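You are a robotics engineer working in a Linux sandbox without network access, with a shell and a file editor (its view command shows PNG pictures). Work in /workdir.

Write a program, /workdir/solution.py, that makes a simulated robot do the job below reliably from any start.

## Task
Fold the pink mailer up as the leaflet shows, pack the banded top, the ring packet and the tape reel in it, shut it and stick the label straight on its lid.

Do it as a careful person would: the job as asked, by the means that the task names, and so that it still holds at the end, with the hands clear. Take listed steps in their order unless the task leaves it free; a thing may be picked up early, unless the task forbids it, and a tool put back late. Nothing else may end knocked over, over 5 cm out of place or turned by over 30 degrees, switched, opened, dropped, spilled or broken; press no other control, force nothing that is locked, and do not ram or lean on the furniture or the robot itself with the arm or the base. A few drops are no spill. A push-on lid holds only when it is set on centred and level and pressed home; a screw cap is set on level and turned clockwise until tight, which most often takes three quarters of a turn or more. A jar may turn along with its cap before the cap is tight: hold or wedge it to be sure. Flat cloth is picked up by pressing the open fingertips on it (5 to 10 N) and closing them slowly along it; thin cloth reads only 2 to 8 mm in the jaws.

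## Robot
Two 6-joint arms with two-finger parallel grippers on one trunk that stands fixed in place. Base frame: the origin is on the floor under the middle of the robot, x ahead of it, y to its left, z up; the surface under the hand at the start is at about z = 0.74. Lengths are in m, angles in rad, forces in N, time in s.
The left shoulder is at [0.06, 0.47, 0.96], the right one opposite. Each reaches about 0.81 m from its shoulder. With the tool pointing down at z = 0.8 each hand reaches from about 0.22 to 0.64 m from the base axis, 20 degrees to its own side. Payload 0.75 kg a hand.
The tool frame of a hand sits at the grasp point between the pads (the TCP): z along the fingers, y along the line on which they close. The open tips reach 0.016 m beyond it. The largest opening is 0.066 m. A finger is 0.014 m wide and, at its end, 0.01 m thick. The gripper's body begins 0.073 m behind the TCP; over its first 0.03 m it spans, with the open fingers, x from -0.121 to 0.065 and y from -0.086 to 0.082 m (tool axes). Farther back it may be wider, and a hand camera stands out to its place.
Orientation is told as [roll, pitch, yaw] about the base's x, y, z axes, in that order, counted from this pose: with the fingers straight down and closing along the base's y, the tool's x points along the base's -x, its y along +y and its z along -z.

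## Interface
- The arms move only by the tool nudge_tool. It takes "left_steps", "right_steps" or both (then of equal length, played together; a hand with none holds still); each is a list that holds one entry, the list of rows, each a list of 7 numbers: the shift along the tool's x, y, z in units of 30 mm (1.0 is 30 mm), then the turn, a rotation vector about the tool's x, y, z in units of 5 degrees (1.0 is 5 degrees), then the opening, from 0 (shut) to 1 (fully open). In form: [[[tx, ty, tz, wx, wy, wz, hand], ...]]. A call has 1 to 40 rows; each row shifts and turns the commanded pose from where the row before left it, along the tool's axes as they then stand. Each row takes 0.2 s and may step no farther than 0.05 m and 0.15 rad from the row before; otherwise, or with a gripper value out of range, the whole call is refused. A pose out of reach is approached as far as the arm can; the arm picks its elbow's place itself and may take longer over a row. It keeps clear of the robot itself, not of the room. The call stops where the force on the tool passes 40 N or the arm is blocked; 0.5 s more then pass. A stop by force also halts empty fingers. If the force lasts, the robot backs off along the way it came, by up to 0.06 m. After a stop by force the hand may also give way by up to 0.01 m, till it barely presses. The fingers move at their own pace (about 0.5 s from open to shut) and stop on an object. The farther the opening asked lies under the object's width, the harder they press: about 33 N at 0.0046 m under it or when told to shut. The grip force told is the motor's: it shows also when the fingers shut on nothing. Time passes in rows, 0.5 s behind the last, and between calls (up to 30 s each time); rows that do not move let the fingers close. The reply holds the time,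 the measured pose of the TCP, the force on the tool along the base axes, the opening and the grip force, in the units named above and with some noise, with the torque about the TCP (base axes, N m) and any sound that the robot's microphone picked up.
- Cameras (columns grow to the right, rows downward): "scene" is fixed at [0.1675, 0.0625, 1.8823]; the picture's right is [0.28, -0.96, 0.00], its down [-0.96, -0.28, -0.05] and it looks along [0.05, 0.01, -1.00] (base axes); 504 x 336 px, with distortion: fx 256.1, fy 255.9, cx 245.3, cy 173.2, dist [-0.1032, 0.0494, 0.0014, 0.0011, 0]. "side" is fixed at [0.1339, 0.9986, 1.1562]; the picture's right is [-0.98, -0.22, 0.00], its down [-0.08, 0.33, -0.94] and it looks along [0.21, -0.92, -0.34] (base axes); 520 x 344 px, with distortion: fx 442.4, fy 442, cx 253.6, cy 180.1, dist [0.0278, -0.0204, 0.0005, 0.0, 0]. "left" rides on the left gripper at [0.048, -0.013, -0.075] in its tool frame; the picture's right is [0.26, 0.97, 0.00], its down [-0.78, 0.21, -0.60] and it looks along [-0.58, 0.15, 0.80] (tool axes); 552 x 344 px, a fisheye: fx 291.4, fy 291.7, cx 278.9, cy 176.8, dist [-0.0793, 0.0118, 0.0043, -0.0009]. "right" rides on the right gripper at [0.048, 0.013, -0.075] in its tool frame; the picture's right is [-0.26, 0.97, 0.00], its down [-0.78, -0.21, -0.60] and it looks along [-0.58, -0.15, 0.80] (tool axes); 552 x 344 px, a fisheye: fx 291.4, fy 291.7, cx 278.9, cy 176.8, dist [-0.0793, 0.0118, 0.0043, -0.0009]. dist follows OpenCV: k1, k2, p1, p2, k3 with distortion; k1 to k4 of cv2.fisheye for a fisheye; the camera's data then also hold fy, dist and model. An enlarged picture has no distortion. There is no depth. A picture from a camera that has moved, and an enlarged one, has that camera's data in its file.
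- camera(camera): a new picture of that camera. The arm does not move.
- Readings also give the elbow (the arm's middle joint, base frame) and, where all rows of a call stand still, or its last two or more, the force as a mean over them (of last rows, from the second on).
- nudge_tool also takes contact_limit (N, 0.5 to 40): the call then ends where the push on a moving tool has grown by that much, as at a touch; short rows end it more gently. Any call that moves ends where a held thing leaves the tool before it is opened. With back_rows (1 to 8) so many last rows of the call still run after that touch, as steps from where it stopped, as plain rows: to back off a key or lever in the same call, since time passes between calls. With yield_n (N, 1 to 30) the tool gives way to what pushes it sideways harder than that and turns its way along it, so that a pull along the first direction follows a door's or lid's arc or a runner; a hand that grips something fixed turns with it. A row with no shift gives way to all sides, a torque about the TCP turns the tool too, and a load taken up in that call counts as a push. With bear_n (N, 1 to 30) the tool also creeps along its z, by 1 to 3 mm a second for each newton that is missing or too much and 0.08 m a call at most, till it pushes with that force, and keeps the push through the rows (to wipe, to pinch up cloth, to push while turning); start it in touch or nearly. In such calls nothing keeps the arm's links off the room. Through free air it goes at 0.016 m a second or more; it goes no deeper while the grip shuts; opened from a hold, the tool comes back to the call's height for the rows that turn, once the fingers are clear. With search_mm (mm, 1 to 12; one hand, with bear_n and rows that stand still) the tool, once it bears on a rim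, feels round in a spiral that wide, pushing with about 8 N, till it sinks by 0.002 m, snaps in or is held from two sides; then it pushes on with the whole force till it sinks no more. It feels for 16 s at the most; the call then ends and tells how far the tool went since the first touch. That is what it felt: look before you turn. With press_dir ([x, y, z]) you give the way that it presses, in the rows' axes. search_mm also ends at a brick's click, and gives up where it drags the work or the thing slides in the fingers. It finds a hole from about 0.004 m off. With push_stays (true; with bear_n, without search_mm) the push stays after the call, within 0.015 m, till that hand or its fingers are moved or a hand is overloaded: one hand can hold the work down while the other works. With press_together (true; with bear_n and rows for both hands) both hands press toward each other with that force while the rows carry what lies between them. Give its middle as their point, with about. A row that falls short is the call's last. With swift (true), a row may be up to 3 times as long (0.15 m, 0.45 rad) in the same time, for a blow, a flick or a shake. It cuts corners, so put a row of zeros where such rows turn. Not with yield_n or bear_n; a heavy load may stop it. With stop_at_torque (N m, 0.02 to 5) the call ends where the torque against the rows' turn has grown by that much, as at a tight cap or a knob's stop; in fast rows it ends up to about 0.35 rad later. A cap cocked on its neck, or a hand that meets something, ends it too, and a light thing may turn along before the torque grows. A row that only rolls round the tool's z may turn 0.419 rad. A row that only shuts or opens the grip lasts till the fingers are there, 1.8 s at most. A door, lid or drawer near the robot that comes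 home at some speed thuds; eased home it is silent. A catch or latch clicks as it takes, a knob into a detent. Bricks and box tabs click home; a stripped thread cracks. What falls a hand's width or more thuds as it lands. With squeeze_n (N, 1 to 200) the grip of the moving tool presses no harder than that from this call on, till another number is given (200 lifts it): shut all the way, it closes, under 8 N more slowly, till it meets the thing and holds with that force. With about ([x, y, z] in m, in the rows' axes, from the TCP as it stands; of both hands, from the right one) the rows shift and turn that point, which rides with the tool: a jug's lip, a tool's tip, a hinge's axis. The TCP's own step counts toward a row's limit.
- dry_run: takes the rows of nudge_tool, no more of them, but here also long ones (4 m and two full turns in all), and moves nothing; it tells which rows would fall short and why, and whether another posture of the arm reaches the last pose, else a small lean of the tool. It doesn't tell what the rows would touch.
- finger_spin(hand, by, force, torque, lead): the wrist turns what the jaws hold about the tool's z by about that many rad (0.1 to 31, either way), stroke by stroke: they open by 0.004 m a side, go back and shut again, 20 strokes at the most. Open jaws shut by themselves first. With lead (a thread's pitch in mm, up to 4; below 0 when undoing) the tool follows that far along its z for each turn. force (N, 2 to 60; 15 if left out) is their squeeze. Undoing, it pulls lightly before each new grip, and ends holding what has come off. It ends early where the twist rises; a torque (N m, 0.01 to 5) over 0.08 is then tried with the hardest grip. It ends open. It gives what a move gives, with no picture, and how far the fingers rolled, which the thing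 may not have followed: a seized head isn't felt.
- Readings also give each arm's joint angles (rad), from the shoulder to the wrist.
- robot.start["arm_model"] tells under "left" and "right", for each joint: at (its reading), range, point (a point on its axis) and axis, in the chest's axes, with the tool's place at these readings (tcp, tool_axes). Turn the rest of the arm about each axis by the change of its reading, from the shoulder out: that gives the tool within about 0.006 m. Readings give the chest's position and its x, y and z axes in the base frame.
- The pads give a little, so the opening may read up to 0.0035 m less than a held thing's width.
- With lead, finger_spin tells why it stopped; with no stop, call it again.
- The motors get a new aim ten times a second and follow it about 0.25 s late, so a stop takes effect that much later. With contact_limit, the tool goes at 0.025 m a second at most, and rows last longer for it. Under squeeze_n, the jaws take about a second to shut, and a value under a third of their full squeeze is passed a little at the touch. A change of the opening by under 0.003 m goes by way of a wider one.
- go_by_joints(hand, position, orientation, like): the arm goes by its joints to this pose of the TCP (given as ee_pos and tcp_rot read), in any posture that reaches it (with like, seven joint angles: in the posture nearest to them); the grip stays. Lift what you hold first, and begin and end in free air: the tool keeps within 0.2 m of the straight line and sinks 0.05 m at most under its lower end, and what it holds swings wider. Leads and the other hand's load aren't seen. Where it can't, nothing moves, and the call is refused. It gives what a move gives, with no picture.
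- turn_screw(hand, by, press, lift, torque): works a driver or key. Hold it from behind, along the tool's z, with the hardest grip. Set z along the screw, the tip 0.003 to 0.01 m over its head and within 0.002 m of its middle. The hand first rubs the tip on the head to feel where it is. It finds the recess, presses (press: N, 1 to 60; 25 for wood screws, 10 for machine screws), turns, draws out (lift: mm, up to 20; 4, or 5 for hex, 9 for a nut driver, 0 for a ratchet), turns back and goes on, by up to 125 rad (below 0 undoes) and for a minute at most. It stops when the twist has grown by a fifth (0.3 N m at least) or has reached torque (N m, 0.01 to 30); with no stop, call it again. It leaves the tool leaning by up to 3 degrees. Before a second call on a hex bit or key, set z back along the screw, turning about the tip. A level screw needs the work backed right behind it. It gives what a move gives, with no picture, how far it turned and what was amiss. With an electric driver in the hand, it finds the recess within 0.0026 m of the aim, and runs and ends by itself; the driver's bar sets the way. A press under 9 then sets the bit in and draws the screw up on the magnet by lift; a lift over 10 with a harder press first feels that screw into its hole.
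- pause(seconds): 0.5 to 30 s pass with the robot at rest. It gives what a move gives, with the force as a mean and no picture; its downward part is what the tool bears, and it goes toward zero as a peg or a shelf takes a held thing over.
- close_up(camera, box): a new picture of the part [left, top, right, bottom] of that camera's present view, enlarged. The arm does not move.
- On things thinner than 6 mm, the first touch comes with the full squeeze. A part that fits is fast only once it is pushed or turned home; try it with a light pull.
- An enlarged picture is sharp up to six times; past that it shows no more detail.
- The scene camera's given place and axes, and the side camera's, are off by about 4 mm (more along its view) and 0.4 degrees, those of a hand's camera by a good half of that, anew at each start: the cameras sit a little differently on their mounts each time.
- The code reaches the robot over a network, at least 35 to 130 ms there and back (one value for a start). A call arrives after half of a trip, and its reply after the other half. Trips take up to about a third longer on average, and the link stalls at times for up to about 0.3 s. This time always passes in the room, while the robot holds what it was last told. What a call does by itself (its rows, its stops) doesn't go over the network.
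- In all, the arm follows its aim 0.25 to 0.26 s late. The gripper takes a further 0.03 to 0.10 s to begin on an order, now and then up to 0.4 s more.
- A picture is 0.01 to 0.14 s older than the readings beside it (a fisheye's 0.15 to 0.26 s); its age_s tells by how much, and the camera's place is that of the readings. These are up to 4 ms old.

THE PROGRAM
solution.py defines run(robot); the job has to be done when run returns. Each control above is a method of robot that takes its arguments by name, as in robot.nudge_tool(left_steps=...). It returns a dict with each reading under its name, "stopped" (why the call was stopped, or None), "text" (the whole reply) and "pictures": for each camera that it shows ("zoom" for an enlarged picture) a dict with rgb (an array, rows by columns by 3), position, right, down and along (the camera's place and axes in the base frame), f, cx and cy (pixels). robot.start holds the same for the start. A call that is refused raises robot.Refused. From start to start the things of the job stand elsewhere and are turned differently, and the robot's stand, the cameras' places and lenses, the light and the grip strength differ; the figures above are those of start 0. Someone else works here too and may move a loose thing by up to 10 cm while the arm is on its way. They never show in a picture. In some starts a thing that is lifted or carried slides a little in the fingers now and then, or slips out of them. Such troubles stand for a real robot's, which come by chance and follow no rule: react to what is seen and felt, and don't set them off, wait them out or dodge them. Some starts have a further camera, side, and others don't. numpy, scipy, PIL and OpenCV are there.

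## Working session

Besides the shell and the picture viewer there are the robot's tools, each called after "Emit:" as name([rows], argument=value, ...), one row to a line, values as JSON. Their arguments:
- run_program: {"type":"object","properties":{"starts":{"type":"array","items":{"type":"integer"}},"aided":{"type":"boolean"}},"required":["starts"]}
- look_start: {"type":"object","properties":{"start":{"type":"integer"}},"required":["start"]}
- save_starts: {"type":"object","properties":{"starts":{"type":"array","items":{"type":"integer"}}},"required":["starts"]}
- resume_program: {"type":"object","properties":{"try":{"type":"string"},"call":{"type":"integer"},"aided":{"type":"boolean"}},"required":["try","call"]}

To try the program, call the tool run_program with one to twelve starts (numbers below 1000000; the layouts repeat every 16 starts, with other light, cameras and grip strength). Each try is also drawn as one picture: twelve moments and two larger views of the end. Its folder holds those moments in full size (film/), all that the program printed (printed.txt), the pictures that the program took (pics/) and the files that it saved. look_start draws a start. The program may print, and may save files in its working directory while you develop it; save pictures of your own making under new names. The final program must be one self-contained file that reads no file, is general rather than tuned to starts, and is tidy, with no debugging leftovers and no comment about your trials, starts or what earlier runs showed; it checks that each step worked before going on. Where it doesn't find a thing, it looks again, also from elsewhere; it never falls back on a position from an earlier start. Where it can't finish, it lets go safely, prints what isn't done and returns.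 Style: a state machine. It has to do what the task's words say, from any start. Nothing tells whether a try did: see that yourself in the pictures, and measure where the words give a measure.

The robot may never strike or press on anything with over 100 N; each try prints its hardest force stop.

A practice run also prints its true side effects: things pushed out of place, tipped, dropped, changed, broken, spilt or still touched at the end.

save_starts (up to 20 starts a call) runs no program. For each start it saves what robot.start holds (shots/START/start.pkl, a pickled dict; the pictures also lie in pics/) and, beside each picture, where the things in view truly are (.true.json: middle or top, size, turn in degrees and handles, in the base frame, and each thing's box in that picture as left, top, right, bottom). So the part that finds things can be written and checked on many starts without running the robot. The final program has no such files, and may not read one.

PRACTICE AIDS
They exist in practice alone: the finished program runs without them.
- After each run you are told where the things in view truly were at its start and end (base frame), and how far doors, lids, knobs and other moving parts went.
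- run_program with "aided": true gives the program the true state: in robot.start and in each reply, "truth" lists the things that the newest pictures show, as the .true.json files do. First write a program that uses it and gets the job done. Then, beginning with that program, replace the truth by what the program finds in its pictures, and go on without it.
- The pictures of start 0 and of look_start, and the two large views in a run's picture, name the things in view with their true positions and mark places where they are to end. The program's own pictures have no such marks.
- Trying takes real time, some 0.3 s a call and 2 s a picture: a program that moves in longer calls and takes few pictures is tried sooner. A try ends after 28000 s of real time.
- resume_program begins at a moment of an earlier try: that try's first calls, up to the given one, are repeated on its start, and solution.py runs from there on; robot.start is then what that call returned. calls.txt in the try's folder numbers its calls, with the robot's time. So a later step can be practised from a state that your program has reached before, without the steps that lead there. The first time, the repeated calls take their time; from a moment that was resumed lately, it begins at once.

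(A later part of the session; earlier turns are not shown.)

```bash
cd /workdir; grep -n "pinch_flap\|tip_blank" runs/096_start50/trace.txt | head -24| cut -c1-220; echo; grep -n "pinch_flap\|tip_blank\|lift_edge" runs/095_start36/trace.txt | head -20 | cut -c1-220; diff <(sed -n '/def lift_edge/,/def check_pinch/p' old095/c_work.py) <(sed -n '/def pinch_flap/,/def check_pinch/p' src/c_work.py)
```

```text
48:71 t108 >pinch_flap<lift_walls: L(-213,-19,96) e(219,-26,-195) F(1,1,3) w0 R(0,-15,6) e(-1,0,0) F(6,-4,20) w0 |  | box(3,-4,1) y0.5 t0 
49:72 t111 pinch_flap<lift_walls: L(-211,-22,13) e(-1,0,0) F(-1,-2,3) w56 R(0,-15,6) e(-1,0,0) F(6,-4,20) w0 |  | box(3,-4,1) y0.5 t0 
50:73 t117 pinch_flap<lift_walls: L(-161,-22,69) e(-1,0,0) F(5,4,-4) w56 R(0,-15,6) e(-1,0,0) F(5,-4,20) w0 |  | box(3,-4,1) y0.5 t0 
51:74 t120 pinch_flap<lift_walls: L(-185,-21,53) e(-1,1,0) F(0,1,0) w0 R(0,-15,7) e(-2,1,1) F(6,-4,20) w0 |  | box(3,-4,1) y0.5 t0 
52:75 t121 pinch_flap<lift_walls: L(-184,-21,93) e(1,0,0) F(1,-1,-6) w56 R(0,-15,7) e(-2,1,1) F(6,-4,21) w0 |  | box(3,-3,1) y0.5 t0 
53:76 t124 pinch_flap<lift_walls: L(-213,-24,12) e(-2,-2,-1) F(-4,-3,3) w56 R(0,-15,7) e(-2,1,1) F(5,-2,20) w0 |  | box(3,-3,1) y0.5 t0 
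54:77 t125 pinch_flap<lift_walls: L(-213,-24,11) e(-2,-2,-2) F(-4,-3,4) w56 R(-1,-15,7) e(-2,0,1) F(6,-3,20) w0 |  | box(3,-3,1) y0.5 t0 
55:78 t125 pinch_flap<lift_walls: L(-212,-22,12) e(-1,0,0) F(-3,-2,-1) w56 R(-1,-15,7) e(-2,0,1) F(6,-3,21) w0 |  | box(3,-3,1) y0.5 t0 
56:79 t131 pinch_flap<lift_walls: L(-159,-19,80) e(2,3,11) F(-6,-3,14) w56 R(0,-14,7) e(-1,1,1) F(7,-3,22) w0 | LI73 | box(3,-3,1) y-0.5 t0 
57:80 t133 pinch_flap<lift_walls: L(-171,-19,69) e(13,3,16) F(-3,-3,28) w0 R(1,-14,6) e(0,1,0) F(7,-3,21) w0 | LI86 | box(3,-3,1) y-0.5 t0 
58:81 t135 pinch_flap<lift_walls: L(-170,-19,108) e(1,0,-1) F(0,1,-5) w56 R(1,-15,6) e(0,1,0) F(8,-4,22) w0 | LI43 | box(3,-2,1) y-0.5 t0 
59:82 t138 pinch_flap<lift_walls: L(-213,-23,12) e(-3,-1,-1) F(-4,-3,2) w56 R(0,-14,6) e(-1,1,0) F(6,-3,22) w0 | LI32 | box(3,-2,1) y-0.5 t0 
60:83 t139 pinch_flap<lift_walls: L(-211,-22,11) e(0,0,-1) F(-2,-1,1) w56 R(0,-14,6) e(-1,1,0) F(7,-2,22) w0 | LI32 | box(3,-2,1) y-0.5 t0 
61:84 t145 pinch_flap<lift_walls: L(-161,-22,68) e(-1,0,-1) F(4,5,-3) w56 R(0,-14,6) e(-1,1,0) F(6,-2,21) w0 | LI60 LO3 LT4 | box(3,-2,1) y-0.5 t0 
62:85 t147 pinch_flap<lift_walls: L(-186,-22,51) e(-2,0,-3) F(-1,0,2) w2 R(0,-14,6) e(-1,1,0) F(6,-3,21) w0 | LI55 LO4 LT4 | box(3,-2,1) y-0.5 t0 
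65:88 t152 tip_blank<lift_walls: L(-184,-35,69) e(1,0,0) F(5,4,-3) w2 R(-1,-18,95) e(0,-1,-2) F(0,-1,-6) w0 | LI54 LO3 LT4 | box(4,-5,22) y0.4 t9 
66:89 t154 tip_blank<lift_walls: L(-187,-37,66) e(-1,-2,-2) F(-4,-6,1) w2 R(-1,-46,96) e(0,-1,-1) F(-1,0,-5) w0 | LI55 LO3 LT4 | box(2,-7,21) y0.4 t10 
67:90 t158 >enter_fork<tip_blank: L(-186,-36,67) e(0,-1,-1) F(-4,-4,0) w2 R(198,102,197) e(199,146,100) F(-3,8,-4) w0 | LI55 LO3 LT4 | box(2,-6,21) y0.4 t10 
68:91 t162 enter_fork<tip_blank: L(-186,-36,67) e(0,-1,-1) F(-3,-2,0) w2 R(50,168,37) e(7,3,-4) F(7,-7,7) w66 | LI55 LO3 LT4 | box(2,-4,21) y0.4 t10 
69:92 t165 tip_blank<lift_walls: L(-219,-24,128) e(-1,0,1) F(4,5,-4) w40 R(48,168,37) e(4,2,-4) F(4,-6,4) w66 | LI43 RW4 | box(3,-5,18) y0.4 t7 
181:223 t499 >pinch_flap<raise_side: L(-217,-23,93) e(220,31,-198) F(-5,-4,2) w66 R(146,0,6) e(0,3,0) F(1,-2,22) w66 | LI33 RBE69 RFE85 | box(1,-4,2) y-0.2 t0 
182:224 t501 pinch_flap<raise_side: L(-210,-20,13) e(0,2,0) F(-5,-5,3) w56 R(146,1,7) e(0,4,1) F(2,-2,21) w66 | LI33 RBE69 RFE85 | box(1,-4,2) y-0.2 t0 
183:225 t502 pinch_flap<raise_side: L(-209,-21,13) e(2,1,1) F(7,6,-4) w56 R(146,1,7) e(0,4,1) F(2,-4,21) w66 | LI33 RBE69 RFE85 | box(1,-4,2) y-0.2 t0 
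184:226 t503 pinch_flap<raise_side: L(-210,-22,14) e(1,0,1) F(1,0,0) w56 R(146,1,7) e(0,4,1) F(2,-2,21) w66 | LI33 RBE69 RFE85 | box(1,-4,2) y-0.2 t0 

48:71 t106 >pinch_flap<lift_walls: L(-213,-19,96) e(245,-4,-196) F(1,0,3) w0 R(1,-16,5) e(1,0,-1) F(6,-3,20) w0 |  | box(-1,-2,1) y0.1 t0 
49:72 t108 lift_edge<pinch_flap: L(-211,-22,13) e(0,0,1) F(-4,-3,3) w56 R(1,-16,5) e(1,0,-1) F(5,-4,20) w0 |  | box(-1,-2,1) y0.1 t0 
50:73 t112 lift_edge<pinch_flap: L(-205,-22,12) e(-1,0,-1) F(-1,4,-6) w57 R(1,-16,5) e(1,0,-1) F(6,-3,20) w0 |  | box(-1,-2,1) y0.1 t0 
51:74 t113 lift_edge<pinch_flap: L(-218,-20,29) e(1,2,1) F(4,3,-5) w56 R(1,-16,5) e(1,0,-1) F(5,-3,20) w0 |  | box(-1,-2,1) y0.1 t0 
52:75 t114 lift_edge<pinch_flap: L(-210,-23,13) e(0,-1,0) F(-3,-3,3) w56 R(1,-16,5) e(1,0,-1) F(5,-2,20) w0 |  | box(-1,-2,1) y0.1 t0 
53:76 t118 lift_edge<pinch_flap: L(-203,-22,17) e(0,0,-1) F(-6,0,-4) w57 R(1,-16,5) e(1,0,-1) F(6,-4,20) w0 | LI7 LT7 | box(-1,-1,1) y0.1 t0 
54:77 t120 lift_edge<pinch_flap: L(-219,-22,27) e(0,0,-1) F(1,0,4) w56 R(1,-16,5) e(1,0,-1) F(4,-3,20) w0 | LI4 LT6 | box(-1,-1,1) y0.1 t0 
55:78 t121 pinch_flap<lift_walls: L(-210,-22,13) e(1,0,0) F(1,0,4) w53 R(1,-16,5) e(1,0,-1) F(6,-3,20) w0 | LI4 LT6 | box(-1,-1,1) y0.1 t0 
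56:79 t124 pinch_flap<lift_walls: L(-164,-20,67) e(-3,2,-1) F(2,4,-4) w53 R(1,-16,5) e(1,0,-1) F(5,-3,21) w0 | LI20 LO12 LT26 | box(-1,-1,1) y0.1 t0 
57:80 t126 pinch_flap<lift_walls: L(-183,-23,53) e(1,-1,-1) F(2,2,2) w2 R(0,-16,5) e(-1,-1,-1) F(1,-1,16) w0 | LI24 LO9 LT29 | box(-4,-2,1) y0.1 t0 
60:83 t131 tip_blank<lift_walls: L(-181,-33,71) e(1,-1,1) F(6,5,-4) w2 R(1,-16,98) e(0,0,2) F(-2,0,-5) w0 | LI23 LO8 LT29 | box(-4,-3,21) y0.9 t10 
61:84 t132 tip_blank<lift_walls: L(-181,-33,69) e(1,0,-1) F(-3,-3,2) w2 R(0,-28,99) e(0,1,3) F(-2,1,-5) w0 | LI23 LO9 LT29 | box(-4,-2,21) y0.9 t10 
62:85 t136 >enter_fork<tip_blank: L(-181,-31,70) e(1,1,0) F(-4,-4,2) w2 R(199,102,198) e(199,130,102) F(-2,7,-4) w0 | LI23 LO9 LT29 | box(-3,-2,21) y0.9 t10 
63:86 t141 enter_fork<tip_blank: L(-181,-30,70) e(1,2,0) F(-3,-4,1) w2 R(48,168,40) e(4,3,-1) F(6,-8,4) w66 | LI21 LO11 LT29 RW4 | box(-4,1,20) y0.9 t9 
64:87 t143 tip_blank<lift_walls: L(-214,-22,129) e(0,0,0) F(5,5,-4) w39 R(45,166,39) e(1,1,-2) F(5,-6,2) w66 | LI10 LT12 RW3 | box(-6,0,21) y0.9 t8 
147:185 t402 >pinch_flap<raise_side: L(-217,-23,94) e(245,86,-197) F(-4,-5,1) w66 R(142,0,5) e(-1,2,-1) F(1,-2,18) w66 | LI9 LT11 RBE86 RFE92 | box(-2,-2,2) y0.3 t0 
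148:186 t403 pinch_flap<raise_side: L(-212,-21,13) e(-1,1,0) F(2,1,2) w53 R(142,0,5) e(-1,2,-1) F(2,-2,19) w66 | LFE89 LI9 LT11 RBE86 RFE92 | box(-2,-2,2) y0.3 t0 
149:187 t406 pinch_flap<raise_side: L(-165,-20,69) e(-3,2,1) F(4,7,-3) w53 R(142,0,5) e(-1,2,-1) F(2,-2,20) w66 | LBE82 LFE89 LI20 LO10 LT27 RBE86 RFE92 | box(-1,-2,3) y0.3 t1 
150:188 t409 pinch_flap<raise_side: L(-182,-22,56) e(2,0,3) F(2,2,1) w2 R(142,1,5) e(-1,3,-1) F(1,-2,18) w66 | LBE82 LFE89 LI26 LO6 LT28 RBE86 RFE92 | box(-2,-2,3) y0.3 t1 
174:217 t472 >pinch_flap<raise_side: L(-76,-14,80) e(0,0,0) F(0,0,19) w48 R(218,-22,93) e(-227,31,-199) F(5,-4,1) w66 | B82 F83 LBE89 LFE89 LI100 LO90 LT79 | box(-2,-2,2) y-0.1 t0 
1,22d0
<     def lift_edge(self, hand, far):
<         """Lay the outer finger's pad against the end of a flat side flap and bend it up by friction: a little, which
<         leaves its edge just off the table, or far. Tells whether the edge came along."""
<         arm, R, grip, push = self.arms[hand], pad_tool(0, 5), 0.85, -7 * EX
<         start = vec(*FLAP_END, -1) - pad_corner(R, grip, EX)
< 
<         def raised(a):
<             shift = self.point("right inner", FLAP_END, {"right top": a}) - self.point("right inner", FLAP_END, {})
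<             return dict(p=start + shift, speed=0.06,
<                         force=panel_frames({"right top": a})["right inner"][0] @ push * np.interp(a, [20, 45], [1, 0.5]))
< 
<         self.go(hand, dict(p=start + [6, 0, 10], R=R, grip=grip), free=True)
<         self.body.settle(hand)
<         unloaded = arm.width
<         self.go(hand, dict(p=start + 6 * EX, speed=0.02), dict(p=start - 2 * EX, force=push, rows=3),
<                 dict(p=start + [-2, 0, 7], rows=10), raised(12 if far else 8))
<         caught = self.miss(hand)[0] > -5.5 and arm.width - unloaded > 0.3 * MM
<         rise = [raised(a) for a in np.linspace(18, 48, 5)] if caught and far else []
<         away = rise[-1]["p"] + 26 * EX if rise else start + [12, 0, 14]
<         self.go(hand, *rise, dict(p=away, force=0 * EZ), dict(p=start + [14, 0, 25]), free=True)
<         return caught
< 
24,26c2,5
<         """Swing up the end of a side flap and shut the fingers on it. The other hand presses the card down."""
<         def raised(a, away=0):
<             R = pad_tool(0, np.interp(a, [16, 62], [12, 28]))
---
>         """Lay the outer finger's pad against the end of a side flap, swing that up by friction and shut the fingers on it.
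>         The other hand presses the card down."""
>         def raised(a, aside=(0, 0, 0), push=1, **rest):
>             R = pad_tool(0, np.interp(a, [12, 62], [5, 28]))
28,29c7,9
<             return dict(p=edge - 26.4 * R[:, 1] * np.sign(R[0, 1]) + 15 * R[:, 2] + away * EX, R=R, grip=0.8, speed=0.06,
<                         force=vec(-cosd(a), 0, -sind(a)) * np.interp(a, [30, 55], [4, 0]) * (away == 0))
---
>             p = edge - 28 * R[:, 1] * np.sign(R[0, 1]) + np.interp(a, [12, 62], [1.5, 15]) * R[:, 2] + aside
>             force = push * vec(-cosd(a), 0, -sind(a)) * np.interp(a, [20, 35, 58], [7, 5, 0])
>             return dict(p=p, R=R, grip=0.85, force=force, **{"speed": 0.05, **rest})
32,38c12,21
<         if self.folds.pop(hand + " top", 0) < 10:
<             for far in (False, True):
<                 require(any(self.lift_edge(hand, far) for _ in range(5)), "the edge of the %s side flap did not rise" % hand)
<         self.go(hand, raised(16, 10), free=True)
<         self.go(hand, dict(raised(16), rows=3), *[raised(a) for a in np.linspace(16, 62, 7)[1:]])
<         self.go(hand, dict(p=self.point("right inner", FLAP_GRIP, {"right top": 62}), grip=0.12, rows=5), dict(grip=0),
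<                 dict(rows=2))
---
>         for _ in range(5):
>             self.go(hand, raised(0, (10, 0, 50), 0, speed=0.1), raised(0, (6, 0, 10), 0), free=True)
>             self.body.settle(hand)
>             self.go(hand, raised(0, (6, 0, 0), 0, speed=0.02), raised(0, (-2, 0, 0), rows=3), raised(0, (-2, 0, 7), rows=10),
>                     *[raised(a) for a in np.linspace(12, 62, 8)])
>             self.go(hand, dict(p=self.point("right inner", FLAP_GRIP, {"right top": 62}), grip=0.12, rows=5), dict(grip=0),
>                     dict(rows=2))
>             if self.arms[hand].width > 1.2 * MM:
>                 break
>             self.go(hand, dict(p=self.tip(hand) + 40 * EZ), dict(grip=0.85), free=True)
```

```bash
cd /workdir; grep -c "  edge " runs/095*/notes.txt; grep "edge of the\|does not hold" runs/095*/notes.txt | cut -c1-200; for d in runs/096*; do echo "## $d"; grep "pinch_flap" $d/trace.txt | grep "w[0-3] R\|w[0-3] |" | grep -v ">pinch" | head -8 | sed 's/ R(.*| L/ | L/; s/| box.*//' | cut -c1-140; done
```

```text
runs/095_start32/notes.txt:0
runs/095_start33/notes.txt:0
runs/095_start34/notes.txt:1
runs/095_start35/notes.txt:0
runs/095_start36/notes.txt:3
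runs/095_start37/notes.txt:0
runs/095_start39/notes.txt:0
runs/095_start40/notes.txt:0
runs/095_start41/notes.txt:0
runs/095_start43/notes.txt:0
runs/095_start46/notes.txt:11
runs/095_start47/notes.txt:0
runs/095_start32/notes.txt:  [236] TROUBLE Trouble('the right hand does not hold the card') check_pinch:297<pinch_flap:293<raise_side:146
runs/095_start32/notes.txt:  [264] TROUBLE Trouble('the right hand does not hold the card') check_pinch:297<pinch_flap:293<raise_side:146
runs/095_start34/notes.txt:  [86] TROUBLE Trouble('the left hand does not hold the card') check_pinch:297<pinch_flap:293<lift_walls:92
runs/095_start34/notes.txt:  [118] TROUBLE Trouble('the left hand does not hold the card') check_pinch:297<pinch_flap:293<lift_walls:92
runs/095_start34/notes.txt:  [148] TROUBLE Trouble('the left hand does not hold the card') check_pinch:297<pinch_flap:293<lift_walls:92
runs/095_start34/notes.txt:  [177] TROUBLE Trouble('the left hand does not hold the card') check_pinch:297<pinch_flap:293<lift_walls:92
runs/095_start36/notes.txt:  [226] TROUBLE Trouble('the right hand does not hold the card') check_pinch:297<pinch_flap:293<raise_side:146
runs/095_start46/notes.txt:  [249] TROUBLE Trouble('the right hand does not hold the card') check_pinch:297<pinch_flap:293<raise_side:146
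runs/095_start46/notes.txt:  [279] TROUBLE Trouble('the right hand does not hold the card') check_pinch:297<pinch_flap:293<raise_side:146
runs/095_start46/notes.txt:  [310] TROUBLE Trouble('the edge of the right side flap did not rise') pinch_flap:288<raise_side:146
runs/095_start46/notes.txt:  [341] TROUBLE Trouble('the edge of the right side flap did not rise') pinch_flap:288<raise_side:146
## runs/096_start48
77 t118 pinch_flap<lift_walls: L(-212,-24,12) e(-1,-2,-1) F(-2,-1,2) w56 R(0,-15,6) e(-1,1,0) F(9,-4,20) w0 |  
78 t118 pinch_flap<lift_walls: L(-211,-23,11) e(0,-1,-1) F(-3,-4,2) w56 R(0,-15,6) e(-1,1,0) F(9,-4,21) w0 |  
79 t119 pinch_flap<lift_walls: L(-210,-22,12) e(1,0,0) F(2,1,-2) w56 R(0,-15,6) e(-1,1,0) F(8,-4,21) w0 |  
80 t125 pinch_flap<lift_walls: L(-160,-21,69) e(0,1,0) F(4,6,-4) w56 R(0,-15,5) e(-1,1,-1) F(8,-3,20) w0 |  
81 t128 pinch_flap<lift_walls: L(-183,-22,53) e(0,0,-1) F(-1,-1,2) w0 R(0,-15,5) e(-1,1,-1) F(7,-4,20) w0 |  
82 t129 pinch_flap<lift_walls: L(-184,-23,91) e(0,-1,-2) F(1,0,-6) w56 R(0,-15,5) e(-1,1,-1) F(8,-3,20) w0 |  
83 t132 pinch_flap<lift_walls: L(-213,-24,12) e(-2,-2,-1) F(-4,-4,3) w56 R(0,-15,5) e(-1,0,-1) F(7,-3,21) w0 |  
84 t133 pinch_flap<lift_walls: L(-211,-23,11) e(0,-1,-1) F(-4,-4,2) w56 R(0,-15,5) e(-1,0,-1) F(6,-3,20) w0 |  
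## runs/096_start49
81 t131 pinch_flap<lift_walls: L(-210,-23,12) e(1,-1,0) F(-1,-1,3) w56 R(1,-15,6) e(-1,1,0) F(5,-2,21) w0 |  
82 t137 pinch_flap<lift_walls: L(-166,-17,78) e(-6,5,9) F(-13,-5,22) w56 | LI66 
83 t139 pinch_flap<lift_walls: L(-172,-18,71) e(12,4,18) F(-4,-3,5) w0 | LI82 
112 t181 pinch_flap<lift_walls: L(-210,-23,14) e(0,-1,1) F(0,-1,4) w56 | LI35 
113 t182 pinch_flap<lift_walls: L(-210,-22,13) e(1,0,1) F(0,0,3) w56 | LI33 
114 t187 pinch_flap<lift_walls: L(-162,-21,67) e(-2,1,-2) F(4,4,-4) w56 | LI57 LO3 LT4 
115 t190 pinch_flap<lift_walls: L(-186,-21,53) e(-2,1,0) F(-2,0,3) w2 | LI55 LO3 LT5 
226 t485 pinch_flap<raise_side: L(-187,-21,51) e(-3,1,-2) F(-2,2,3) w2 | LBE-18 LI55 LO3 LT5 RBE72 RFE92 
## runs/096_start50
72 t111 pinch_flap<lift_walls: L(-211,-22,13) e(-1,0,0) F(-1,-2,3) w56 R(0,-15,6) e(-1,0,0) F(6,-4,20) w0 |  
73 t117 pinch_flap<lift_walls: L(-161,-22,69) e(-1,0,0) F(5,4,-4) w56 R(0,-15,6) e(-1,0,0) F(5,-4,20) w0 |  
74 t120 pinch_flap<lift_walls: L(-185,-21,53) e(-1,1,0) F(0,1,0) w0 R(0,-15,7) e(-2,1,1) F(6,-4,20) w0 |  
75 t121 pinch_flap<lift_walls: L(-184,-21,93) e(1,0,0) F(1,-1,-6) w56 R(0,-15,7) e(-2,1,1) F(6,-4,21) w0 |  
76 t124 pinch_flap<lift_walls: L(-213,-24,12) e(-2,-2,-1) F(-4,-3,3) w56 R(0,-15,7) e(-2,1,1) F(5,-2,20) w0 |  
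77 t125 pinch_flap<lift_walls: L(-213,-24,11) e(-2,-2,-2) F(-4,-3,4) w56 R(-1,-15,7) e(-2,0,1) F(6,-3,20) w0 |  
78 t125 pinch_flap<lift_walls: L(-212,-22,12) e(-1,0,0) F(-3,-2,-1) w56 R(-1,-15,7) e(-2,0,1) F(6,-3,21) w0 |  
79 t131 pinch_flap<lift_walls: L(-159,-19,80) e(2,3,11) F(-6,-3,14) w56 | LI73 
## runs/096_start51
70 t117 pinch_flap<lift_walls: L(-212,-23,12) e(-1,-1,0) F(0,0,4) w56 R(0,-16,6) e(0,-1,0) F(8,-5,21) w0 |  
71 t117 pinch_flap<lift_walls: L(-211,-22,11) e(0,0,-1) F(-1,-1,3) w56 R(0,-16,6) e(0,-1,0) F(9,-5,20) w0 |  
72 t123 pinch_flap<lift_walls: L(-162,-20,70) e(-1,2,1) F(2,3,-3) w56 R(0,-14,7) e(-1,1,1) F(8,-4,21) w0 |  
73 t126 pinch_flap<lift_walls: L(-184,-22,53) e(0,0,-1) F(1,1,2) w0 R(0,-14,7) e(-1,1,1) F(8,-4,20) w0 |  
74 t128 pinch_flap<lift_walls: L(-184,-23,92) e(0,-1,-1) F(1,-1,-5) w56 R(1,-14,5) e(0,1,-1) F(7,-4,20) w0 |  
75 t130 pinch_flap<lift_walls: L(-214,-24,11) e(-4,-2,-1) F(-3,-4,4) w56 R(1,-14,5) e(0,1,-1) F(5,-3,21) w0 |  
76 t131 pinch_flap<lift_walls: L(-212,-23,11) e(-1,-1,-1) F(-3,-2,2) w56 R(1,-14,5) e(0,1,-1) F(6,-3,21) w0 |  
77 t132 pinch_flap<lift_walls: L(-211,-22,11) e(0,0,-1) F(-3,-3,-3) w56 R(1,-14,5) e(0,1,-1) F(7,-4,20) w0 |  
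## runs/096_start52
71 t109 pinch_flap<lift_walls: L(-213,-24,12) e(-2,-2,-1) F(-4,-4,3) w56 R(-1,-14,6) e(-2,1,0) F(6,-3,20) w0 |  
72 t110 pinch_flap<lift_walls: L(-211,-22,12) e(0,0,-1) F(-2,-3,3) w56 R(-1,-14,6) e(-2,1,0) F(7,-3,18) w0 |  
73 t115 pinch_flap<lift_walls: L(-160,-20,70) e(1,2,1) F(6,6,-4) w56 R(0,-14,5) e(-1,2,-1) F(6,-3,18) w0 |  
74 t118 pinch_flap<lift_walls: L(-183,-20,54) e(1,2,1) F(1,1,4) w0 R(0,-14,5) e(-1,2,-1) F(6,-3,19) w0 |  
75 t120 pinch_flap<lift_walls: L(-184,-20,94) e(-1,0,0) F(1,2,-5) w56 R(0,-14,5) e(-1,2,-1) F(7,-3,18) w0 |  
76 t122 pinch_flap<lift_walls: L(-212,-23,11) e(-1,-1,-1) F(-4,-3,3) w56 R(0,-14,5) e(-1,2,-1) F(6,-2,18) w0 |  
77 t123 pinch_flap<lift_walls: L(-211,-22,11) e(0,0,-1) F(-2,-2,-2) w56 R(0,-14,5) e(-1,2,-1) F(6,-3,19) w0 |  
78 t129 pinch_flap<lift_walls: L(-161,-20,68) e(0,2,-1) F(5,5,-4) w56 R(0,-14,6) e(-1,2,0) F(5,-1,19) w0 |  
## runs/096_start53
66 t114 pinch_flap<lift_walls: L(-211,-21,14) e(-1,1,2) F(2,1,3) w56 R(-1,-15,6) e(-2,0,0) F(6,-4,20) w0 |  
67 t115 pinch_flap<lift_walls: L(-210,-22,12) e(1,0,0) F(0,0,3) w56 R(-1,-15,6) e(-2,0,0) F(7,-5,21) w0 |  
68 t121 pinch_flap<lift_walls: L(-161,-22,68) e(0,0,-1) F(5,4,-5) w56 R(-1,-16,6) e(-2,0,0) F(6,-4,20) w0 |  
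69 t124 pinch_flap<lift_walls: L(-183,-22,52) e(0,0,-1) F(0,1,2) w0 R(-1,-16,6) e(-2,0,0) F(7,-3,20) w0 |  
70 t126 pinch_flap<lift_walls: L(-183,-22,93) e(0,0,1) F(-1,-2,-5) w56 R(-1,-16,6) e(-2,0,0) F(6,-3,20) w0 |  
71 t129 pinch_flap<lift_walls: L(-212,-25,12) e(-1,-3,-1) F(-2,-3,4) w56 R(-1,-16,6) e(-2,0,0) F(5,-3,20) w0 |  
72 t130 pinch_flap<lift_walls: L(-209,-23,12) e(1,-1,0) F(-2,-2,2) w56 R(-1,-16,6) e(-2,0,0) F(6,-3,21) w0 |  
73 t136 pinch_flap<lift_walls: L(-165,-16,80) e(-5,6,11) F(-12,-5,23) w55 | LI69 
## runs/096_start54
81 t128 pinch_flap<lift_walls: L(-214,-24,11) e(-3,-2,-2) F(-5,-5,3) w56 R(0,-15,6) e(-1,1,0) F(7,-4,22) w0 |  
82 t129 pinch_flap<lift_walls: L(-211,-23,11) e(0,-1,-2) F(-1,-2,0) w56 R(0,-15,6) e(-1,1,0) F(7,-4,22) w0 |  
83 t130 pinch_flap<lift_walls: L(-210,-22,14) e(1,0,1) F(0,0,-6) w56 R(0,-15,6) e(-1,1,0) F(7,-4,22) w0 |  
84 t131 pinch_flap<lift_walls: L(-209,-22,14) e(1,0,1) F(0,0,0) w56 R(0,-15,6) e(-1,1,0) F(7,-3,22) w0 |  
85 t136 pinch_flap<lift_walls: L(-159,-22,69) e(1,0,0) F(5,6,-4) w56 R(0,-13,6) e(-2,2,0) F(7,-4,22) w0 |  
86 t139 pinch_flap<lift_walls: L(-184,-21,53) e(0,1,-1) F(2,2,2) w0 R(0,-13,6) e(-2,2,0) F(6,-4,22) w0 |  
87 t141 pinch_flap<lift_walls: L(-183,-20,93) e(1,1,0) F(0,0,-5) w56 R(-1,-13,7) e(-2,2,1) F(7,-3,22) w0 |  
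88 t144 pinch_flap<lift_walls: L(-211,-23,12) e(0,-1,0) F(-3,-3,3) w56 R(-1,-13,7) e(-2,2,1) F(6,-3,22) w0 |  
## runs/096_start55
71 t108 pinch_flap<lift_walls: L(-213,-24,11) e(-2,-2,-2) F(-3,-4,3) w56 R(-1,-15,5) e(-1,0,-1) F(4,-3,19) w0 |  
72 t109 pinch_flap<lift_walls: L(-210,-21,12) e(1,1,0) F(-1,-1,0) w56 R(-1,-15,5) e(-1,0,-1) F(5,-4,18) w0 |  
73 t115 pinch_flap<lift_walls: L(-159,-17,82) e(2,5,13) F(-9,-3,17) w56 | LI72 
74 t117 pinch_flap<lift_walls: L(-171,-16,71) e(13,6,18) F(-2,-3,31) w0 | LI85 
75 t119 pinch_flap<lift_walls: L(-170,-15,111) e(1,1,0) F(1,1,-6) w56 | LI43 
76 t122 pinch_flap<lift_walls: L(-210,-22,13) e(1,0,1) F(-3,-2,3) w56 | LI32 
77 t128 pinch_flap<lift_walls: L(-160,-20,69) e(0,2,0) F(3,5,-4) w56 | LI58 LO4 LT4 
78 t131 pinch_flap<lift_walls: L(-185,-21,53) e(-1,1,-1) F(-1,0,3) w2 | LI54 LO4 LT4 
## runs/096_start56
70 t112 pinch_flap<lift_walls: L(-213,-24,12) e(-2,-2,0) F(-3,-2,4) w56 R(0,-15,7) e(-1,1,1) F(4,-2,20) w0 |  
71 t112 pinch_flap<lift_walls: L(-211,-22,12) e(0,0,0) F(-4,-4,3) w56 R(0,-15,6) e(-1,1,0) F(3,-3,19) w0 |  
72 t118 pinch_flap<lift_walls: L(-160,-20,70) e(1,2,1) F(5,5,-4) w56 R(0,-15,6) e(-1,0,0) F(3,-3,20) w0 |  
73 t121 pinch_flap<lift_walls: L(-184,-21,53) e(0,1,-1) F(1,0,1) w0 R(0,-15,6) e(-1,1,0) F(4,-3,20) w0 |  
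74 t123 pinch_flap<lift_walls: L(-184,-22,93) e(0,-1,0) F(0,-1,-6) w56 R(-1,-14,6) e(-2,1,0) F(5,-4,20) w0 |  
75 t125 pinch_flap<lift_walls: L(-213,-23,11) e(-2,-1,-1) F(-3,-3,4) w56 R(-1,-14,6) e(-2,1,0) F(4,-4,19) w0 |  
76 t126 pinch_flap<lift_walls: L(-210,-22,12) e(0,0,-1) F(-1,-1,0) w56 R(-1,-14,6) e(-2,1,0) F(5,-3,19) w0 |  
77 t132 pinch_flap<lift_walls: L(-160,-21,69) e(1,1,0) F(6,4,-4) w56 R(-1,-14,6) e(-2,1,0) F(4,-2,20) w0 |  
## runs/096_start57
73 t108 pinch_flap<lift_walls: L(-213,-26,10) e(-2,-4,-2) F(-2,-4,3) w56 R(2,-17,6) e(0,-1,0) F(8,-5,22) w0 |  
74 t108 pinch_flap<lift_walls: L(-211,-23,12) e(0,-1,0) F(-2,-3,-1) w56 R(2,-17,6) e(0,-1,0) F(8,-5,23) w0 |  
75 t114 pinch_flap<lift_walls: L(-166,-17,78) e(-5,5,9) F(-7,-3,15) w56 | LI66 
76 t117 pinch_flap<lift_walls: L(-179,-16,69) e(5,6,16) F(-10,-9,36) w0 | LI77 
77 t119 pinch_flap<lift_walls: L(-178,-17,111) e(1,0,1) F(2,3,-4) w56 | LI39 
78 t121 pinch_flap<lift_walls: L(-211,-24,12) e(0,-2,0) F(-2,-2,4) w56 | LI30 
79 t122 pinch_flap<lift_walls: L(-210,-23,11) e(1,-1,-1) F(-4,-4,2) w56 | LI29 
80 t128 pinch_flap<lift_walls: L(-162,-20,70) e(-2,2,1) F(3,6,-4) w56 | LI55 LO4 LT5 
## runs/096_start58
66 t106 pinch_flap<lift_walls: L(-212,-23,12) e(-1,-1,0) F(-1,-2,2) w56 R(-1,-14,6) e(-1,1,0) F(6,-3,21) w0 |  
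67 t107 pinch_flap<lift_walls: L(-211,-23,12) e(0,-1,-1) F(-2,-3,2) w56 R(-1,-14,6) e(-1,1,0) F(7,-2,21) w0 |  
68 t113 pinch_flap<lift_walls: L(-161,-19,69) e(0,3,0) F(5,4,-5) w56 R(-1,-14,6) e(-1,1,0) F(6,-3,19) w0 |  
69 t116 pinch_flap<lift_walls: L(-184,-21,53) e(0,1,-1) F(1,1,2) w0 R(-1,-14,6) e(-1,1,0) F(7,-3,19) w0 |  
70 t117 pinch_flap<lift_walls: L(-185,-22,91) e(-1,0,-1) F(1,-1,-4) w56 R(-1,-14,6) e(-1,1,0) F(7,-3,20) w0 |  
71 t120 pinch_flap<lift_walls: L(-213,-23,11) e(-2,-1,-1) F(-3,-3,3) w56 R(-1,-14,6) e(-1,1,0) F(6,-3,20) w0 |  
72 t121 pinch_flap<lift_walls: L(-211,-22,12) e(0,0,-1) F(-3,-3,0) w56 R(-1,-14,6) e(-1,1,0) F(6,-3,20) w0 |  
73 t127 pinch_flap<lift_walls: L(-159,-21,69) e(1,1,0) F(5,4,-4) w56 R(-1,-14,6) e(-1,1,0) F(5,-2,19) w0 |  
## runs/096_start59
70 t110 pinch_flap<lift_walls: L(-211,-24,11) e(0,-2,-1) F(-2,-2,2) w57 R(0,-14,6) e(0,1,0) F(5,-5,18) w0 |  
71 t110 pinch_flap<lift_walls: L(-211,-24,11) e(0,-2,-1) F(-4,-3,2) w57 R(0,-14,6) e(0,1,0) F(5,-3,18) w0 |  
72 t111 pinch_flap<lift_walls: L(-211,-23,11) e(-1,-1,-1) F(-4,-4,3) w57 R(0,-14,6) e(0,1,0) F(5,-4,17) w0 |  
73 t112 pinch_flap<lift_walls: L(-211,-21,12) e(0,1,0) F(-3,-3,-2) w57 R(0,-14,6) e(0,1,0) F(4,-3,18) w0 |  
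74 t118 pinch_flap<lift_walls: L(-161,-20,70) e(0,2,1) F(6,4,-4) w57 R(1,-14,6) e(0,1,0) F(3,-1,19) w0 |  
75 t121 pinch_flap<lift_walls: L(-183,-22,53) e(1,0,-1) F(1,2,4) w0 R(1,-14,6) e(0,1,0) F(2,-1,19) w0 |  
76 t123 pinch_flap<lift_walls: L(-183,-20,93) e(0,1,0) F(-1,1,-4) w56 R(1,-14,6) e(0,1,0) F(3,-1,18) w0 |  
77 t125 pinch_flap<lift_walls: L(-212,-23,12) e(-2,-1,-1) F(-4,-3,3) w56 R(1,-14,6) e(0,1,0) F(2,-1,18) w0 |  
```

```bash
cd /workdir; f(){ awk -v a=$2 -v b=$3 '$1>=a && $1<=b' runs/$1/trace.txt | grep "pinch_flap" | sed 's/<pinch_flap//; s/pinch_flap<[a-z_]*/PF/; s/| box/box/' | cut -c1-175; echo; }; f 095_start34 60 118; f 095_start32 215 264 | sed 's/L(.*) w[0-9]* R(/R(/; s/B8.* LT[0-9]*//' ; f 095_start36 215 260| sed 's/L(.*) w[0-9]* R(/R(/; s/B8.* LT[0-9]*//'
```

```text
70 t112 >PF: L(-214,-19,95) e(216,-26,-195) F(1,1,4) w0 R(-1,-15,6) e(-2,0,0) F(3,-3,20) w0 |  box(3,-4,1) y0.4 t0 
71 t114 lift_edge: L(-213,-22,12) e(-2,0,-1) F(-3,-2,2) w56 R(-1,-15,6) e(-2,0,0) F(3,-3,22) w0 |  box(3,-4,1) y0.4 t0 
72 t114 lift_edge: L(-212,-22,11) e(-1,0,-2) F(-5,-4,2) w56 R(-1,-15,6) e(-2,0,0) F(4,-2,21) w0 |  box(3,-4,1) y0.4 t0 
73 t115 lift_edge: L(-212,-22,11) e(-1,0,-1) F(0,0,-5) w56 R(-1,-15,6) e(-2,0,0) F(4,-3,20) w0 |  box(3,-4,1) y0.4 t0 
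74 t119 lift_edge: L(-197,-25,14) e(7,-3,1) F(1,1,-5) w56 R(-1,-15,6) e(-2,0,0) F(4,-2,20) w0 |  box(3,-4,1) y0.4 t0 
75 t121 lift_edge: L(-219,-21,27) e(0,1,0) F(4,4,-6) w56 R(-1,-15,6) e(-2,0,0) F(5,-1,21) w0 |  box(3,-4,1) y0.4 t0 
76 t122 lift_edge: L(-213,-23,11) e(-2,-1,-2) F(-5,-3,3) w56 R(-1,-15,6) e(-2,0,0) F(4,-2,20) w0 |  box(3,-4,1) y0.4 t0 
77 t123 lift_edge: L(-211,-22,12) e(0,0,-1) F(-1,-1,-4) w56 R(-1,-15,6) e(-2,0,0) F(3,-3,20) w0 |  box(3,-4,1) y0.4 t0 
78 t127 lift_edge: L(-204,-23,12) e(0,-1,-1) F(-1,4,-5) w58 R(-1,-15,6) e(-2,0,0) F(4,-2,21) w0 | LI5 LT5 box(3,-4,1) y0.4 t0 
79 t128 lift_edge: L(-220,-21,28) e(-1,1,0) F(5,4,-5) w56 R(-1,-15,6) e(-2,0,0) F(4,-1,20) w0 |  box(3,-4,1) y0.4 t0 
80 t129 lift_edge: L(-213,-23,11) e(-2,-1,-1) F(-4,-4,2) w56 R(-1,-15,6) e(-2,0,0) F(4,-3,20) w0 |  box(3,-4,1) y0.4 t0 
81 t130 lift_edge: L(-211,-21,12) e(0,1,0) F(-3,-3,0) w56 R(-1,-15,6) e(-2,0,0) F(4,-2,21) w0 |  box(3,-4,1) y0.4 t0 
82 t134 lift_edge: L(-203,-21,16) e(0,1,-2) F(-6,2,-6) w58 R(-1,-15,6) e(-2,0,0) F(5,-2,21) w0 | LI6 LT6 box(3,-4,1) y0.4 t0 
83 t137 lift_edge: L(-220,-21,28) e(-1,1,0) F(2,2,3) w56 R(-1,-15,6) e(-2,0,0) F(3,-2,20) w0 |  box(3,-4,1) y0.4 t0 
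84 t138 PF: L(-212,-20,13) e(-1,2,0) F(1,1,3) w53 R(-1,-15,6) e(-2,0,0) F(4,-2,21) w0 |  box(3,-4,1) y0.4 t0 
85 t140 PF: L(-163,-20,68) e(-1,2,0) F(4,4,-4) w53 R(-1,-15,6) e(-2,0,0) F(3,-2,20) w0 |  box(3,-4,1) y0.4 t0 
86 t143 PF: L(-186,-19,52) e(-2,3,-1) F(0,1,2) w0 R(-1,-15,6) e(-2,0,0) F(3,-2,20) w0 |  box(3,-4,1) y0.4 t0 
107 t171 >PF: L(-213,-19,96) e(215,-22,-190) F(1,1,3) w13 R(0,-14,6) e(-1,1,0) F(4,-2,18) w0 |  box(3,-4,1) y-0.4 t0 
108 t173 lift_edge: L(-212,-23,11) e(-1,-1,-1) F(-5,-3,3) w56 R(0,-14,6) e(-1,1,0) F(5,-2,19) w0 |  box(3,-4,1) y-0.4 t0 
109 t174 lift_edge: L(-210,-22,12) e(1,0,0) F(-4,-2,-1) w56 R(0,-14,6) e(-1,1,0) F(5,-3,19) w0 |  box(3,-4,1) y-0.4 t0 
110 t178 lift_edge: L(-204,-23,12) e(0,-1,-1) F(-2,3,-5) w57 R(0,-14,6) e(-1,1,0) F(4,-2,20) w0 | LI4 LT5 box(3,-4,1) y-0.4 t0 
111 t179 lift_edge: L(-220,-21,27) e(-1,1,-1) F(4,3,-6) w56 R(0,-14,6) e(-1,1,0) F(5,-4,20) w0 | LI3 LT4 box(3,-4,1) y-0.4 t0 
112 t180 lift_edge: L(-213,-24,12) e(-2,-2,-1) F(-5,-3,4) w56 R(0,-14,6) e(-1,1,0) F(4,-3,19) w0 | LI3 LT4 box(3,-3,1) y-0.4 t0 
113 t181 lift_edge: L(-210,-21,12) e(1,1,0) F(-4,-3,3) w56 R(0,-14,6) e(-1,1,0) F(5,-2,19) w0 | LI3 LT4 box(3,-3,1) y-0.4 t0 
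114 t185 lift_edge: L(-201,-24,17) e(2,-2,-1) F(-6,-1,-5) w57 R(0,-14,7) e(-2,2,1) F(4,-4,20) w0 | LI9 LT11 box(3,-3,1) y-0.4 t0 
115 t188 lift_edge: L(-218,-22,28) e(0,0,1) F(1,1,3) w56 R(0,-14,7) e(-2,2,1) F(4,-4,19) w0 | LT3 box(3,-3,1) y-0.4 t0 
116 t189 PF: L(-212,-21,14) e(-1,1,0) F(1,1,3) w53 R(0,-14,7) e(-2,2,1) F(5,-2,19) w0 | LT3 box(3,-3,1) y-0.4 t0 
117 t192 PF: L(-163,-21,69) e(-1,1,1) F(5,5,-4) w53 R(0,-14,7) e(-2,2,1) F(5,-4,18) w0 | LT3 box(3,-3,1) y-0.4 t0 
118 t194 PF: L(-185,-21,52) e(-1,1,-1) F(2,1,3) w0 R(0,-14,7) e(-2,1,1) F(5,-3,19) w0 | LT3 box(3,-3,1) y-0.4 t0 

226 t484 >PF: R(216,-22,95) e(-237,37,-196) F(3,-2,3) w66 |  box(-4,5,1) y-0.3 t0 
227 t486 lift_edge: R(211,-22,13) e(0,0,1) F(5,-3,4) w56 | F83 LBE90 LFE89 LI96 LO90 LT83 box(-3,5,1) y-0.3 t0 
228 t490 lift_edge: R(204,-21,14) e(0,1,1) F(2,6,-6) w57 | F83 LBE90 LFE90 LI96 LO90 LT83 RI3 RT3 box(-4,5,1) y-0.3 t0 
229 t491 lift_edge: R(221,-22,29) e(2,0,2) F(-4,6,-5) w56 | F83 LBE90 LFE89 LI96 LO90 LT83 box(-4,5,1) y-0.3 t0 
230 t492 lift_edge: R(211,-23,14) e(1,-1,2) F(6,-4,2) w56 | F83 LBE90 LFE89 LI96 LO90 LT83 box(-4,5,1) y-0.3 t0 
231 t493 lift_edge: R(211,-23,12) e(1,-1,0) F(4,-4,4) w56 | F83 LBE90 LFE89 LI96 LO90 LT83 box(-4,5,1) y-0.3 t0 
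232 t497 lift_edge: R(202,-20,17) e(-1,2,-1) F(5,2,-6) w57 | F83 LBE91 LFE90 LI96 LO90 LT83 RI6 RT5 box(-5,6,1) y-0.3 t0 
233 t499 lift_edge: R(219,-22,27) e(0,0,0) F(-2,2,4) w56 | F83 LBE91 LFE90 LI96 LO90 LT83 RT5 box(-5,6,1) y-0.3 t0 
234 t501 PF: R(212,-21,14) e(1,1,0) F(-1,1,3) w53 | F83 LBE91 LFE90 LI96 LO90 LT83 RT5 box(-5,6,1) y-0.3 t0 
235 t503 PF: R(164,-20,69) e(2,2,1) F(-3,3,-4) w53 | LBE91 LFE90 LI96 LO90 LT83 RFE88 RT7 box(-5,6,1) y-0.3 t0 
236 t506 PF: R(183,-22,53) e(-1,0,-1) F(-2,1,2) w0 | F83 LBE91 LFE90 LI96 LO90 LT83 RT7 box(-5,6,1) y-0.3 t0 
255 t531 >PF: R(217,-22,94) e(-238,43,-192) F(6,-5,2) w13 |  box(-4,6,1) y0.3 t0 
256 t533 lift_edge: R(210,-21,11) e(-1,1,-1) F(4,-4,3) w56 | F83 LBE90 LFE89 LI96 LO90 LT84 RT7 box(-3,6,1) y0.3 t0 
257 t537 lift_edge: R(200,-21,15) e(-4,1,2) F(0,5,-6) w57 | F83 LBE91 LFE90 LI96 LO90 LT84 RI6 RT11 box(-4,6,1) y0.3 t0 
258 t538 lift_edge: R(217,-22,29) e(-2,0,1) F(-5,4,-4) w56 | F83 LBE91 LFE90 LI96 LO90 LT84 RT7 box(-4,6,1) y0.3 t0 
259 t539 lift_edge: R(211,-22,12) e(0,0,0) F(4,-4,3) w56 | F83 LBE91 LFE90 LI96 LO90 LT84 RT7 box(-4,6,1) y0.3 t0 
260 t543 lift_edge: R(198,-21,21) e(-5,1,3) F(4,1,-4) w58 | F83 LBE91 LFE90 LI96 LO90 LT84 RI8 RT14 box(-4,7,1) y0.3 t0 
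261 t546 lift_edge: R(218,-23,28) e(0,-1,0) F(-2,2,4) w56 | F83 LBE91 LFE90 LI96 LO90 LT84 RT5 box(-4,7,1) y0.3 t0 
262 t547 PF: R(211,-23,14) e(0,-1,1) F(-2,2,3) w52 | F83 LBE91 LFE90 LI96 LO90 LT84 RT5 box(-4,7,1) y0.3 t0 
263 t549 PF: R(163,-20,68) e(1,2,0) F(-5,5,-5) w52 | LBE91 LFE91 LI96 LO90 LT84 RFE88 RT6 box(-5,8,1) y0.3 t0 
264 t552 PF: R(184,-23,51) e(0,-1,-2) F(1,-1,2) w0 | F83 LBE91 LFE91 LI96 LO90 LT84 RT6 box(-5,8,1) y0.3 t0 

217 t472 >PF: R(218,-22,93) e(-227,31,-199) F(5,-4,1) w66 |  box(-2,-2,2) y-0.1 t0 
218 t474 lift_edge: R(211,-22,13) e(0,0,1) F(6,-5,3) w56 | F83 LBE89 LFE89 LI100 LO90 LT79 box(-2,-2,2) y-0.1 t0 
219 t478 lift_edge: R(201,-21,15) e(-3,1,2) F(1,7,-6) w57 | F83 LBE91 LFE91 LI100 LO90 LT79 RI3 RT3 box(-4,-2,1) y0.9 t0 
220 t479 lift_edge: R(218,-22,27) e(-1,0,0) F(-6,4,-5) w56 | F83 LBE91 LFE91 LI100 LO90 LT79 box(-3,-2,1) y-0.1 t0 
221 t480 lift_edge: R(211,-23,11) e(0,-1,-1) F(4,-4,4) w56 | F83 LBE91 LFE91 LI100 LO90 LT79 box(-3,-2,1) y-0.1 t0 
222 t484 lift_edge: R(201,-21,18) e(-3,1,0) F(6,0,-5) w57 | F83 LBE90 LFE90 LI100 LO90 LT79 RI7 RT7 box(-4,-1,1) y0.9 t0 
223 t487 lift_edge: R(220,-22,27) e(1,0,0) F(-2,2,3) w56 | F83 LBE90 LFE90 LI100 LO90 LT79 RT4 box(-4,-1,2) y0.9 t0 
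224 t488 PF: R(211,-22,13) e(0,0,0) F(-2,1,3) w53 | F83 LBE90 LFE90 LI100 LO90 LT79 RT4 box(-4,-1,2) y0.9 t0 
225 t490 PF: R(163,-23,68) e(1,-1,-1) F(-4,3,-4) w53 | LBE90 LFE90 LI100 LO90 LT79 RFE92 RT6 box(-4,-1,1) y0.9 t0 
226 t492 PF: R(182,-23,53) e(-1,-1,0) F(0,1,3) w0 | F83 LBE90 LFE90 LI100 LO90 LT79 RT6 box(-4,-1,1) y0.9 t0 
243 t516 >PF: R(217,-23,93) e(-231,39,-194) F(5,-5,1) w14 |  box(-1,-2,2) y0.4 t0 
244 t518 lift_edge: R(212,-22,13) e(1,0,0) F(4,-4,4) w56 | F83 LBE89 LFE89 LI99 LO90 LT81 RT6 box(-1,-2,2) y0.4 t0 
245 t522 lift_edge: R(199,-21,17) e(-6,1,4) F(-2,6,-5) w57 | F83 LBE91 LFE91 LI99 LO90 LT81 RI6 RT11 box(-3,-1,1) y0.4 t0 
246 t523 lift_edge: R(218,-22,29) e(-1,0,1) F(-5,6,-5) w56 | F83 LBE91 LFE91 LI99 LO90 LT81 RI3 RT6 box(-3,-1,1) y0.4 t0 
247 t524 lift_edge: R(210,-20,12) e(-1,2,0) F(5,-3,4) w56 | F83 LBE91 LFE91 LI99 LO90 LT81 RI3 RT6 box(-3,-1,1) y0.4 t0 
248 t525 lift_edge: R(210,-21,12) e(-1,1,0) F(-4,5,-5) w56 | F83 LBE91 LFE91 LI99 LO90 LT81 RI3 RT6 box(-3,-1,1) y0.4 t0 
249 t529 lift_edge: R(199,-23,15) e(-6,-1,2) F(0,4,-4) w57 | F83 LBE91 LFE91 LI99 LO90 LT81 RI5 RT10 box(-3,-1,1) y0.4 t0 
250 t530 lift_edge: R(218,-22,28) e(-1,0,1) F(-6,5,-5) w56 | F83 LBE91 LFE91 LI99 LO90 LT81 RT6 box(-3,-1,1) y0.4 t0 
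251 t531 lift_edge: R(211,-23,13) e(0,-1,1) F(6,-4,3) w56 | F83 LBE91 LFE91 LI99 LO90 LT81 RT6 box(-3,-1,1) y0.4 t0 
252 t535 lift_edge: R(199,-24,13) e(-5,-2,0) F(0,5,-4) w57 | F83 LBE91 LFE91 LI98 LO90 LT81 RI5 RT9 box(-4,-1,1) y0.4 t0 
253 t536 lift_edge: R(218,-23,28) e(-1,-1,0) F(-5,4,-5) w56 | F83 LBE91 LFE91 LI98 LO90 LT81 RT6 box(-4,-1,1) y0.4 t0 
254 t537 lift_edge: R(211,-23,11) e(0,-1,-2) F(4,-5,3) w56 | F83 LBE91 LFE91 LI98 LO90 LT81 RT6 box(-4,-1,1) y0.4 t0 
255 t538 lift_edge: R(211,-22,11) e(0,0,-1) F(4,-2,-1) w56 | F83 LBE91 LFE91 LI98 LO90 LT81 RT6 box(-4,-1,1) y0.4 t0 
256 t542 lift_edge: R(197,-22,20) e(-6,0,2) F(5,-1,-4) w57 | F83 LBE91 LFE91 LI98 LO90 LT81 RI8 RT12 box(-4,0,1) y0.4 t0 
257 t543 lift_edge: R(217,-22,28) e(-2,0,1) F(-5,6,-5) w56 | F83 LBE91 LFE91 LI98 LO90 LT81 RT6 box(-4,0,1) y0.4 t0 
258 t544 lift_edge: R(209,-21,13) e(-1,1,0) F(5,-4,3) w56 | F83 LBE91 LFE91 LI98 LO90 LT81 RT6 box(-4,0,1) y0.4 t0 
259 t545 lift_edge: R(209,-21,11) e(-1,1,-1) F(5,-4,2) w56 | F83 LBE91 LFE91 LI98 LO90 LT81 RT6 box(-4,0,1) y0.4 t0 
260 t546 lift_edge: R(211,-22,14) e(0,0,1) F(-5,6,-4) w56 | F83 LBE91 LFE91 LI98 LO90 LT81 RT6 box(-4,0,1) y0.4 t0 
```

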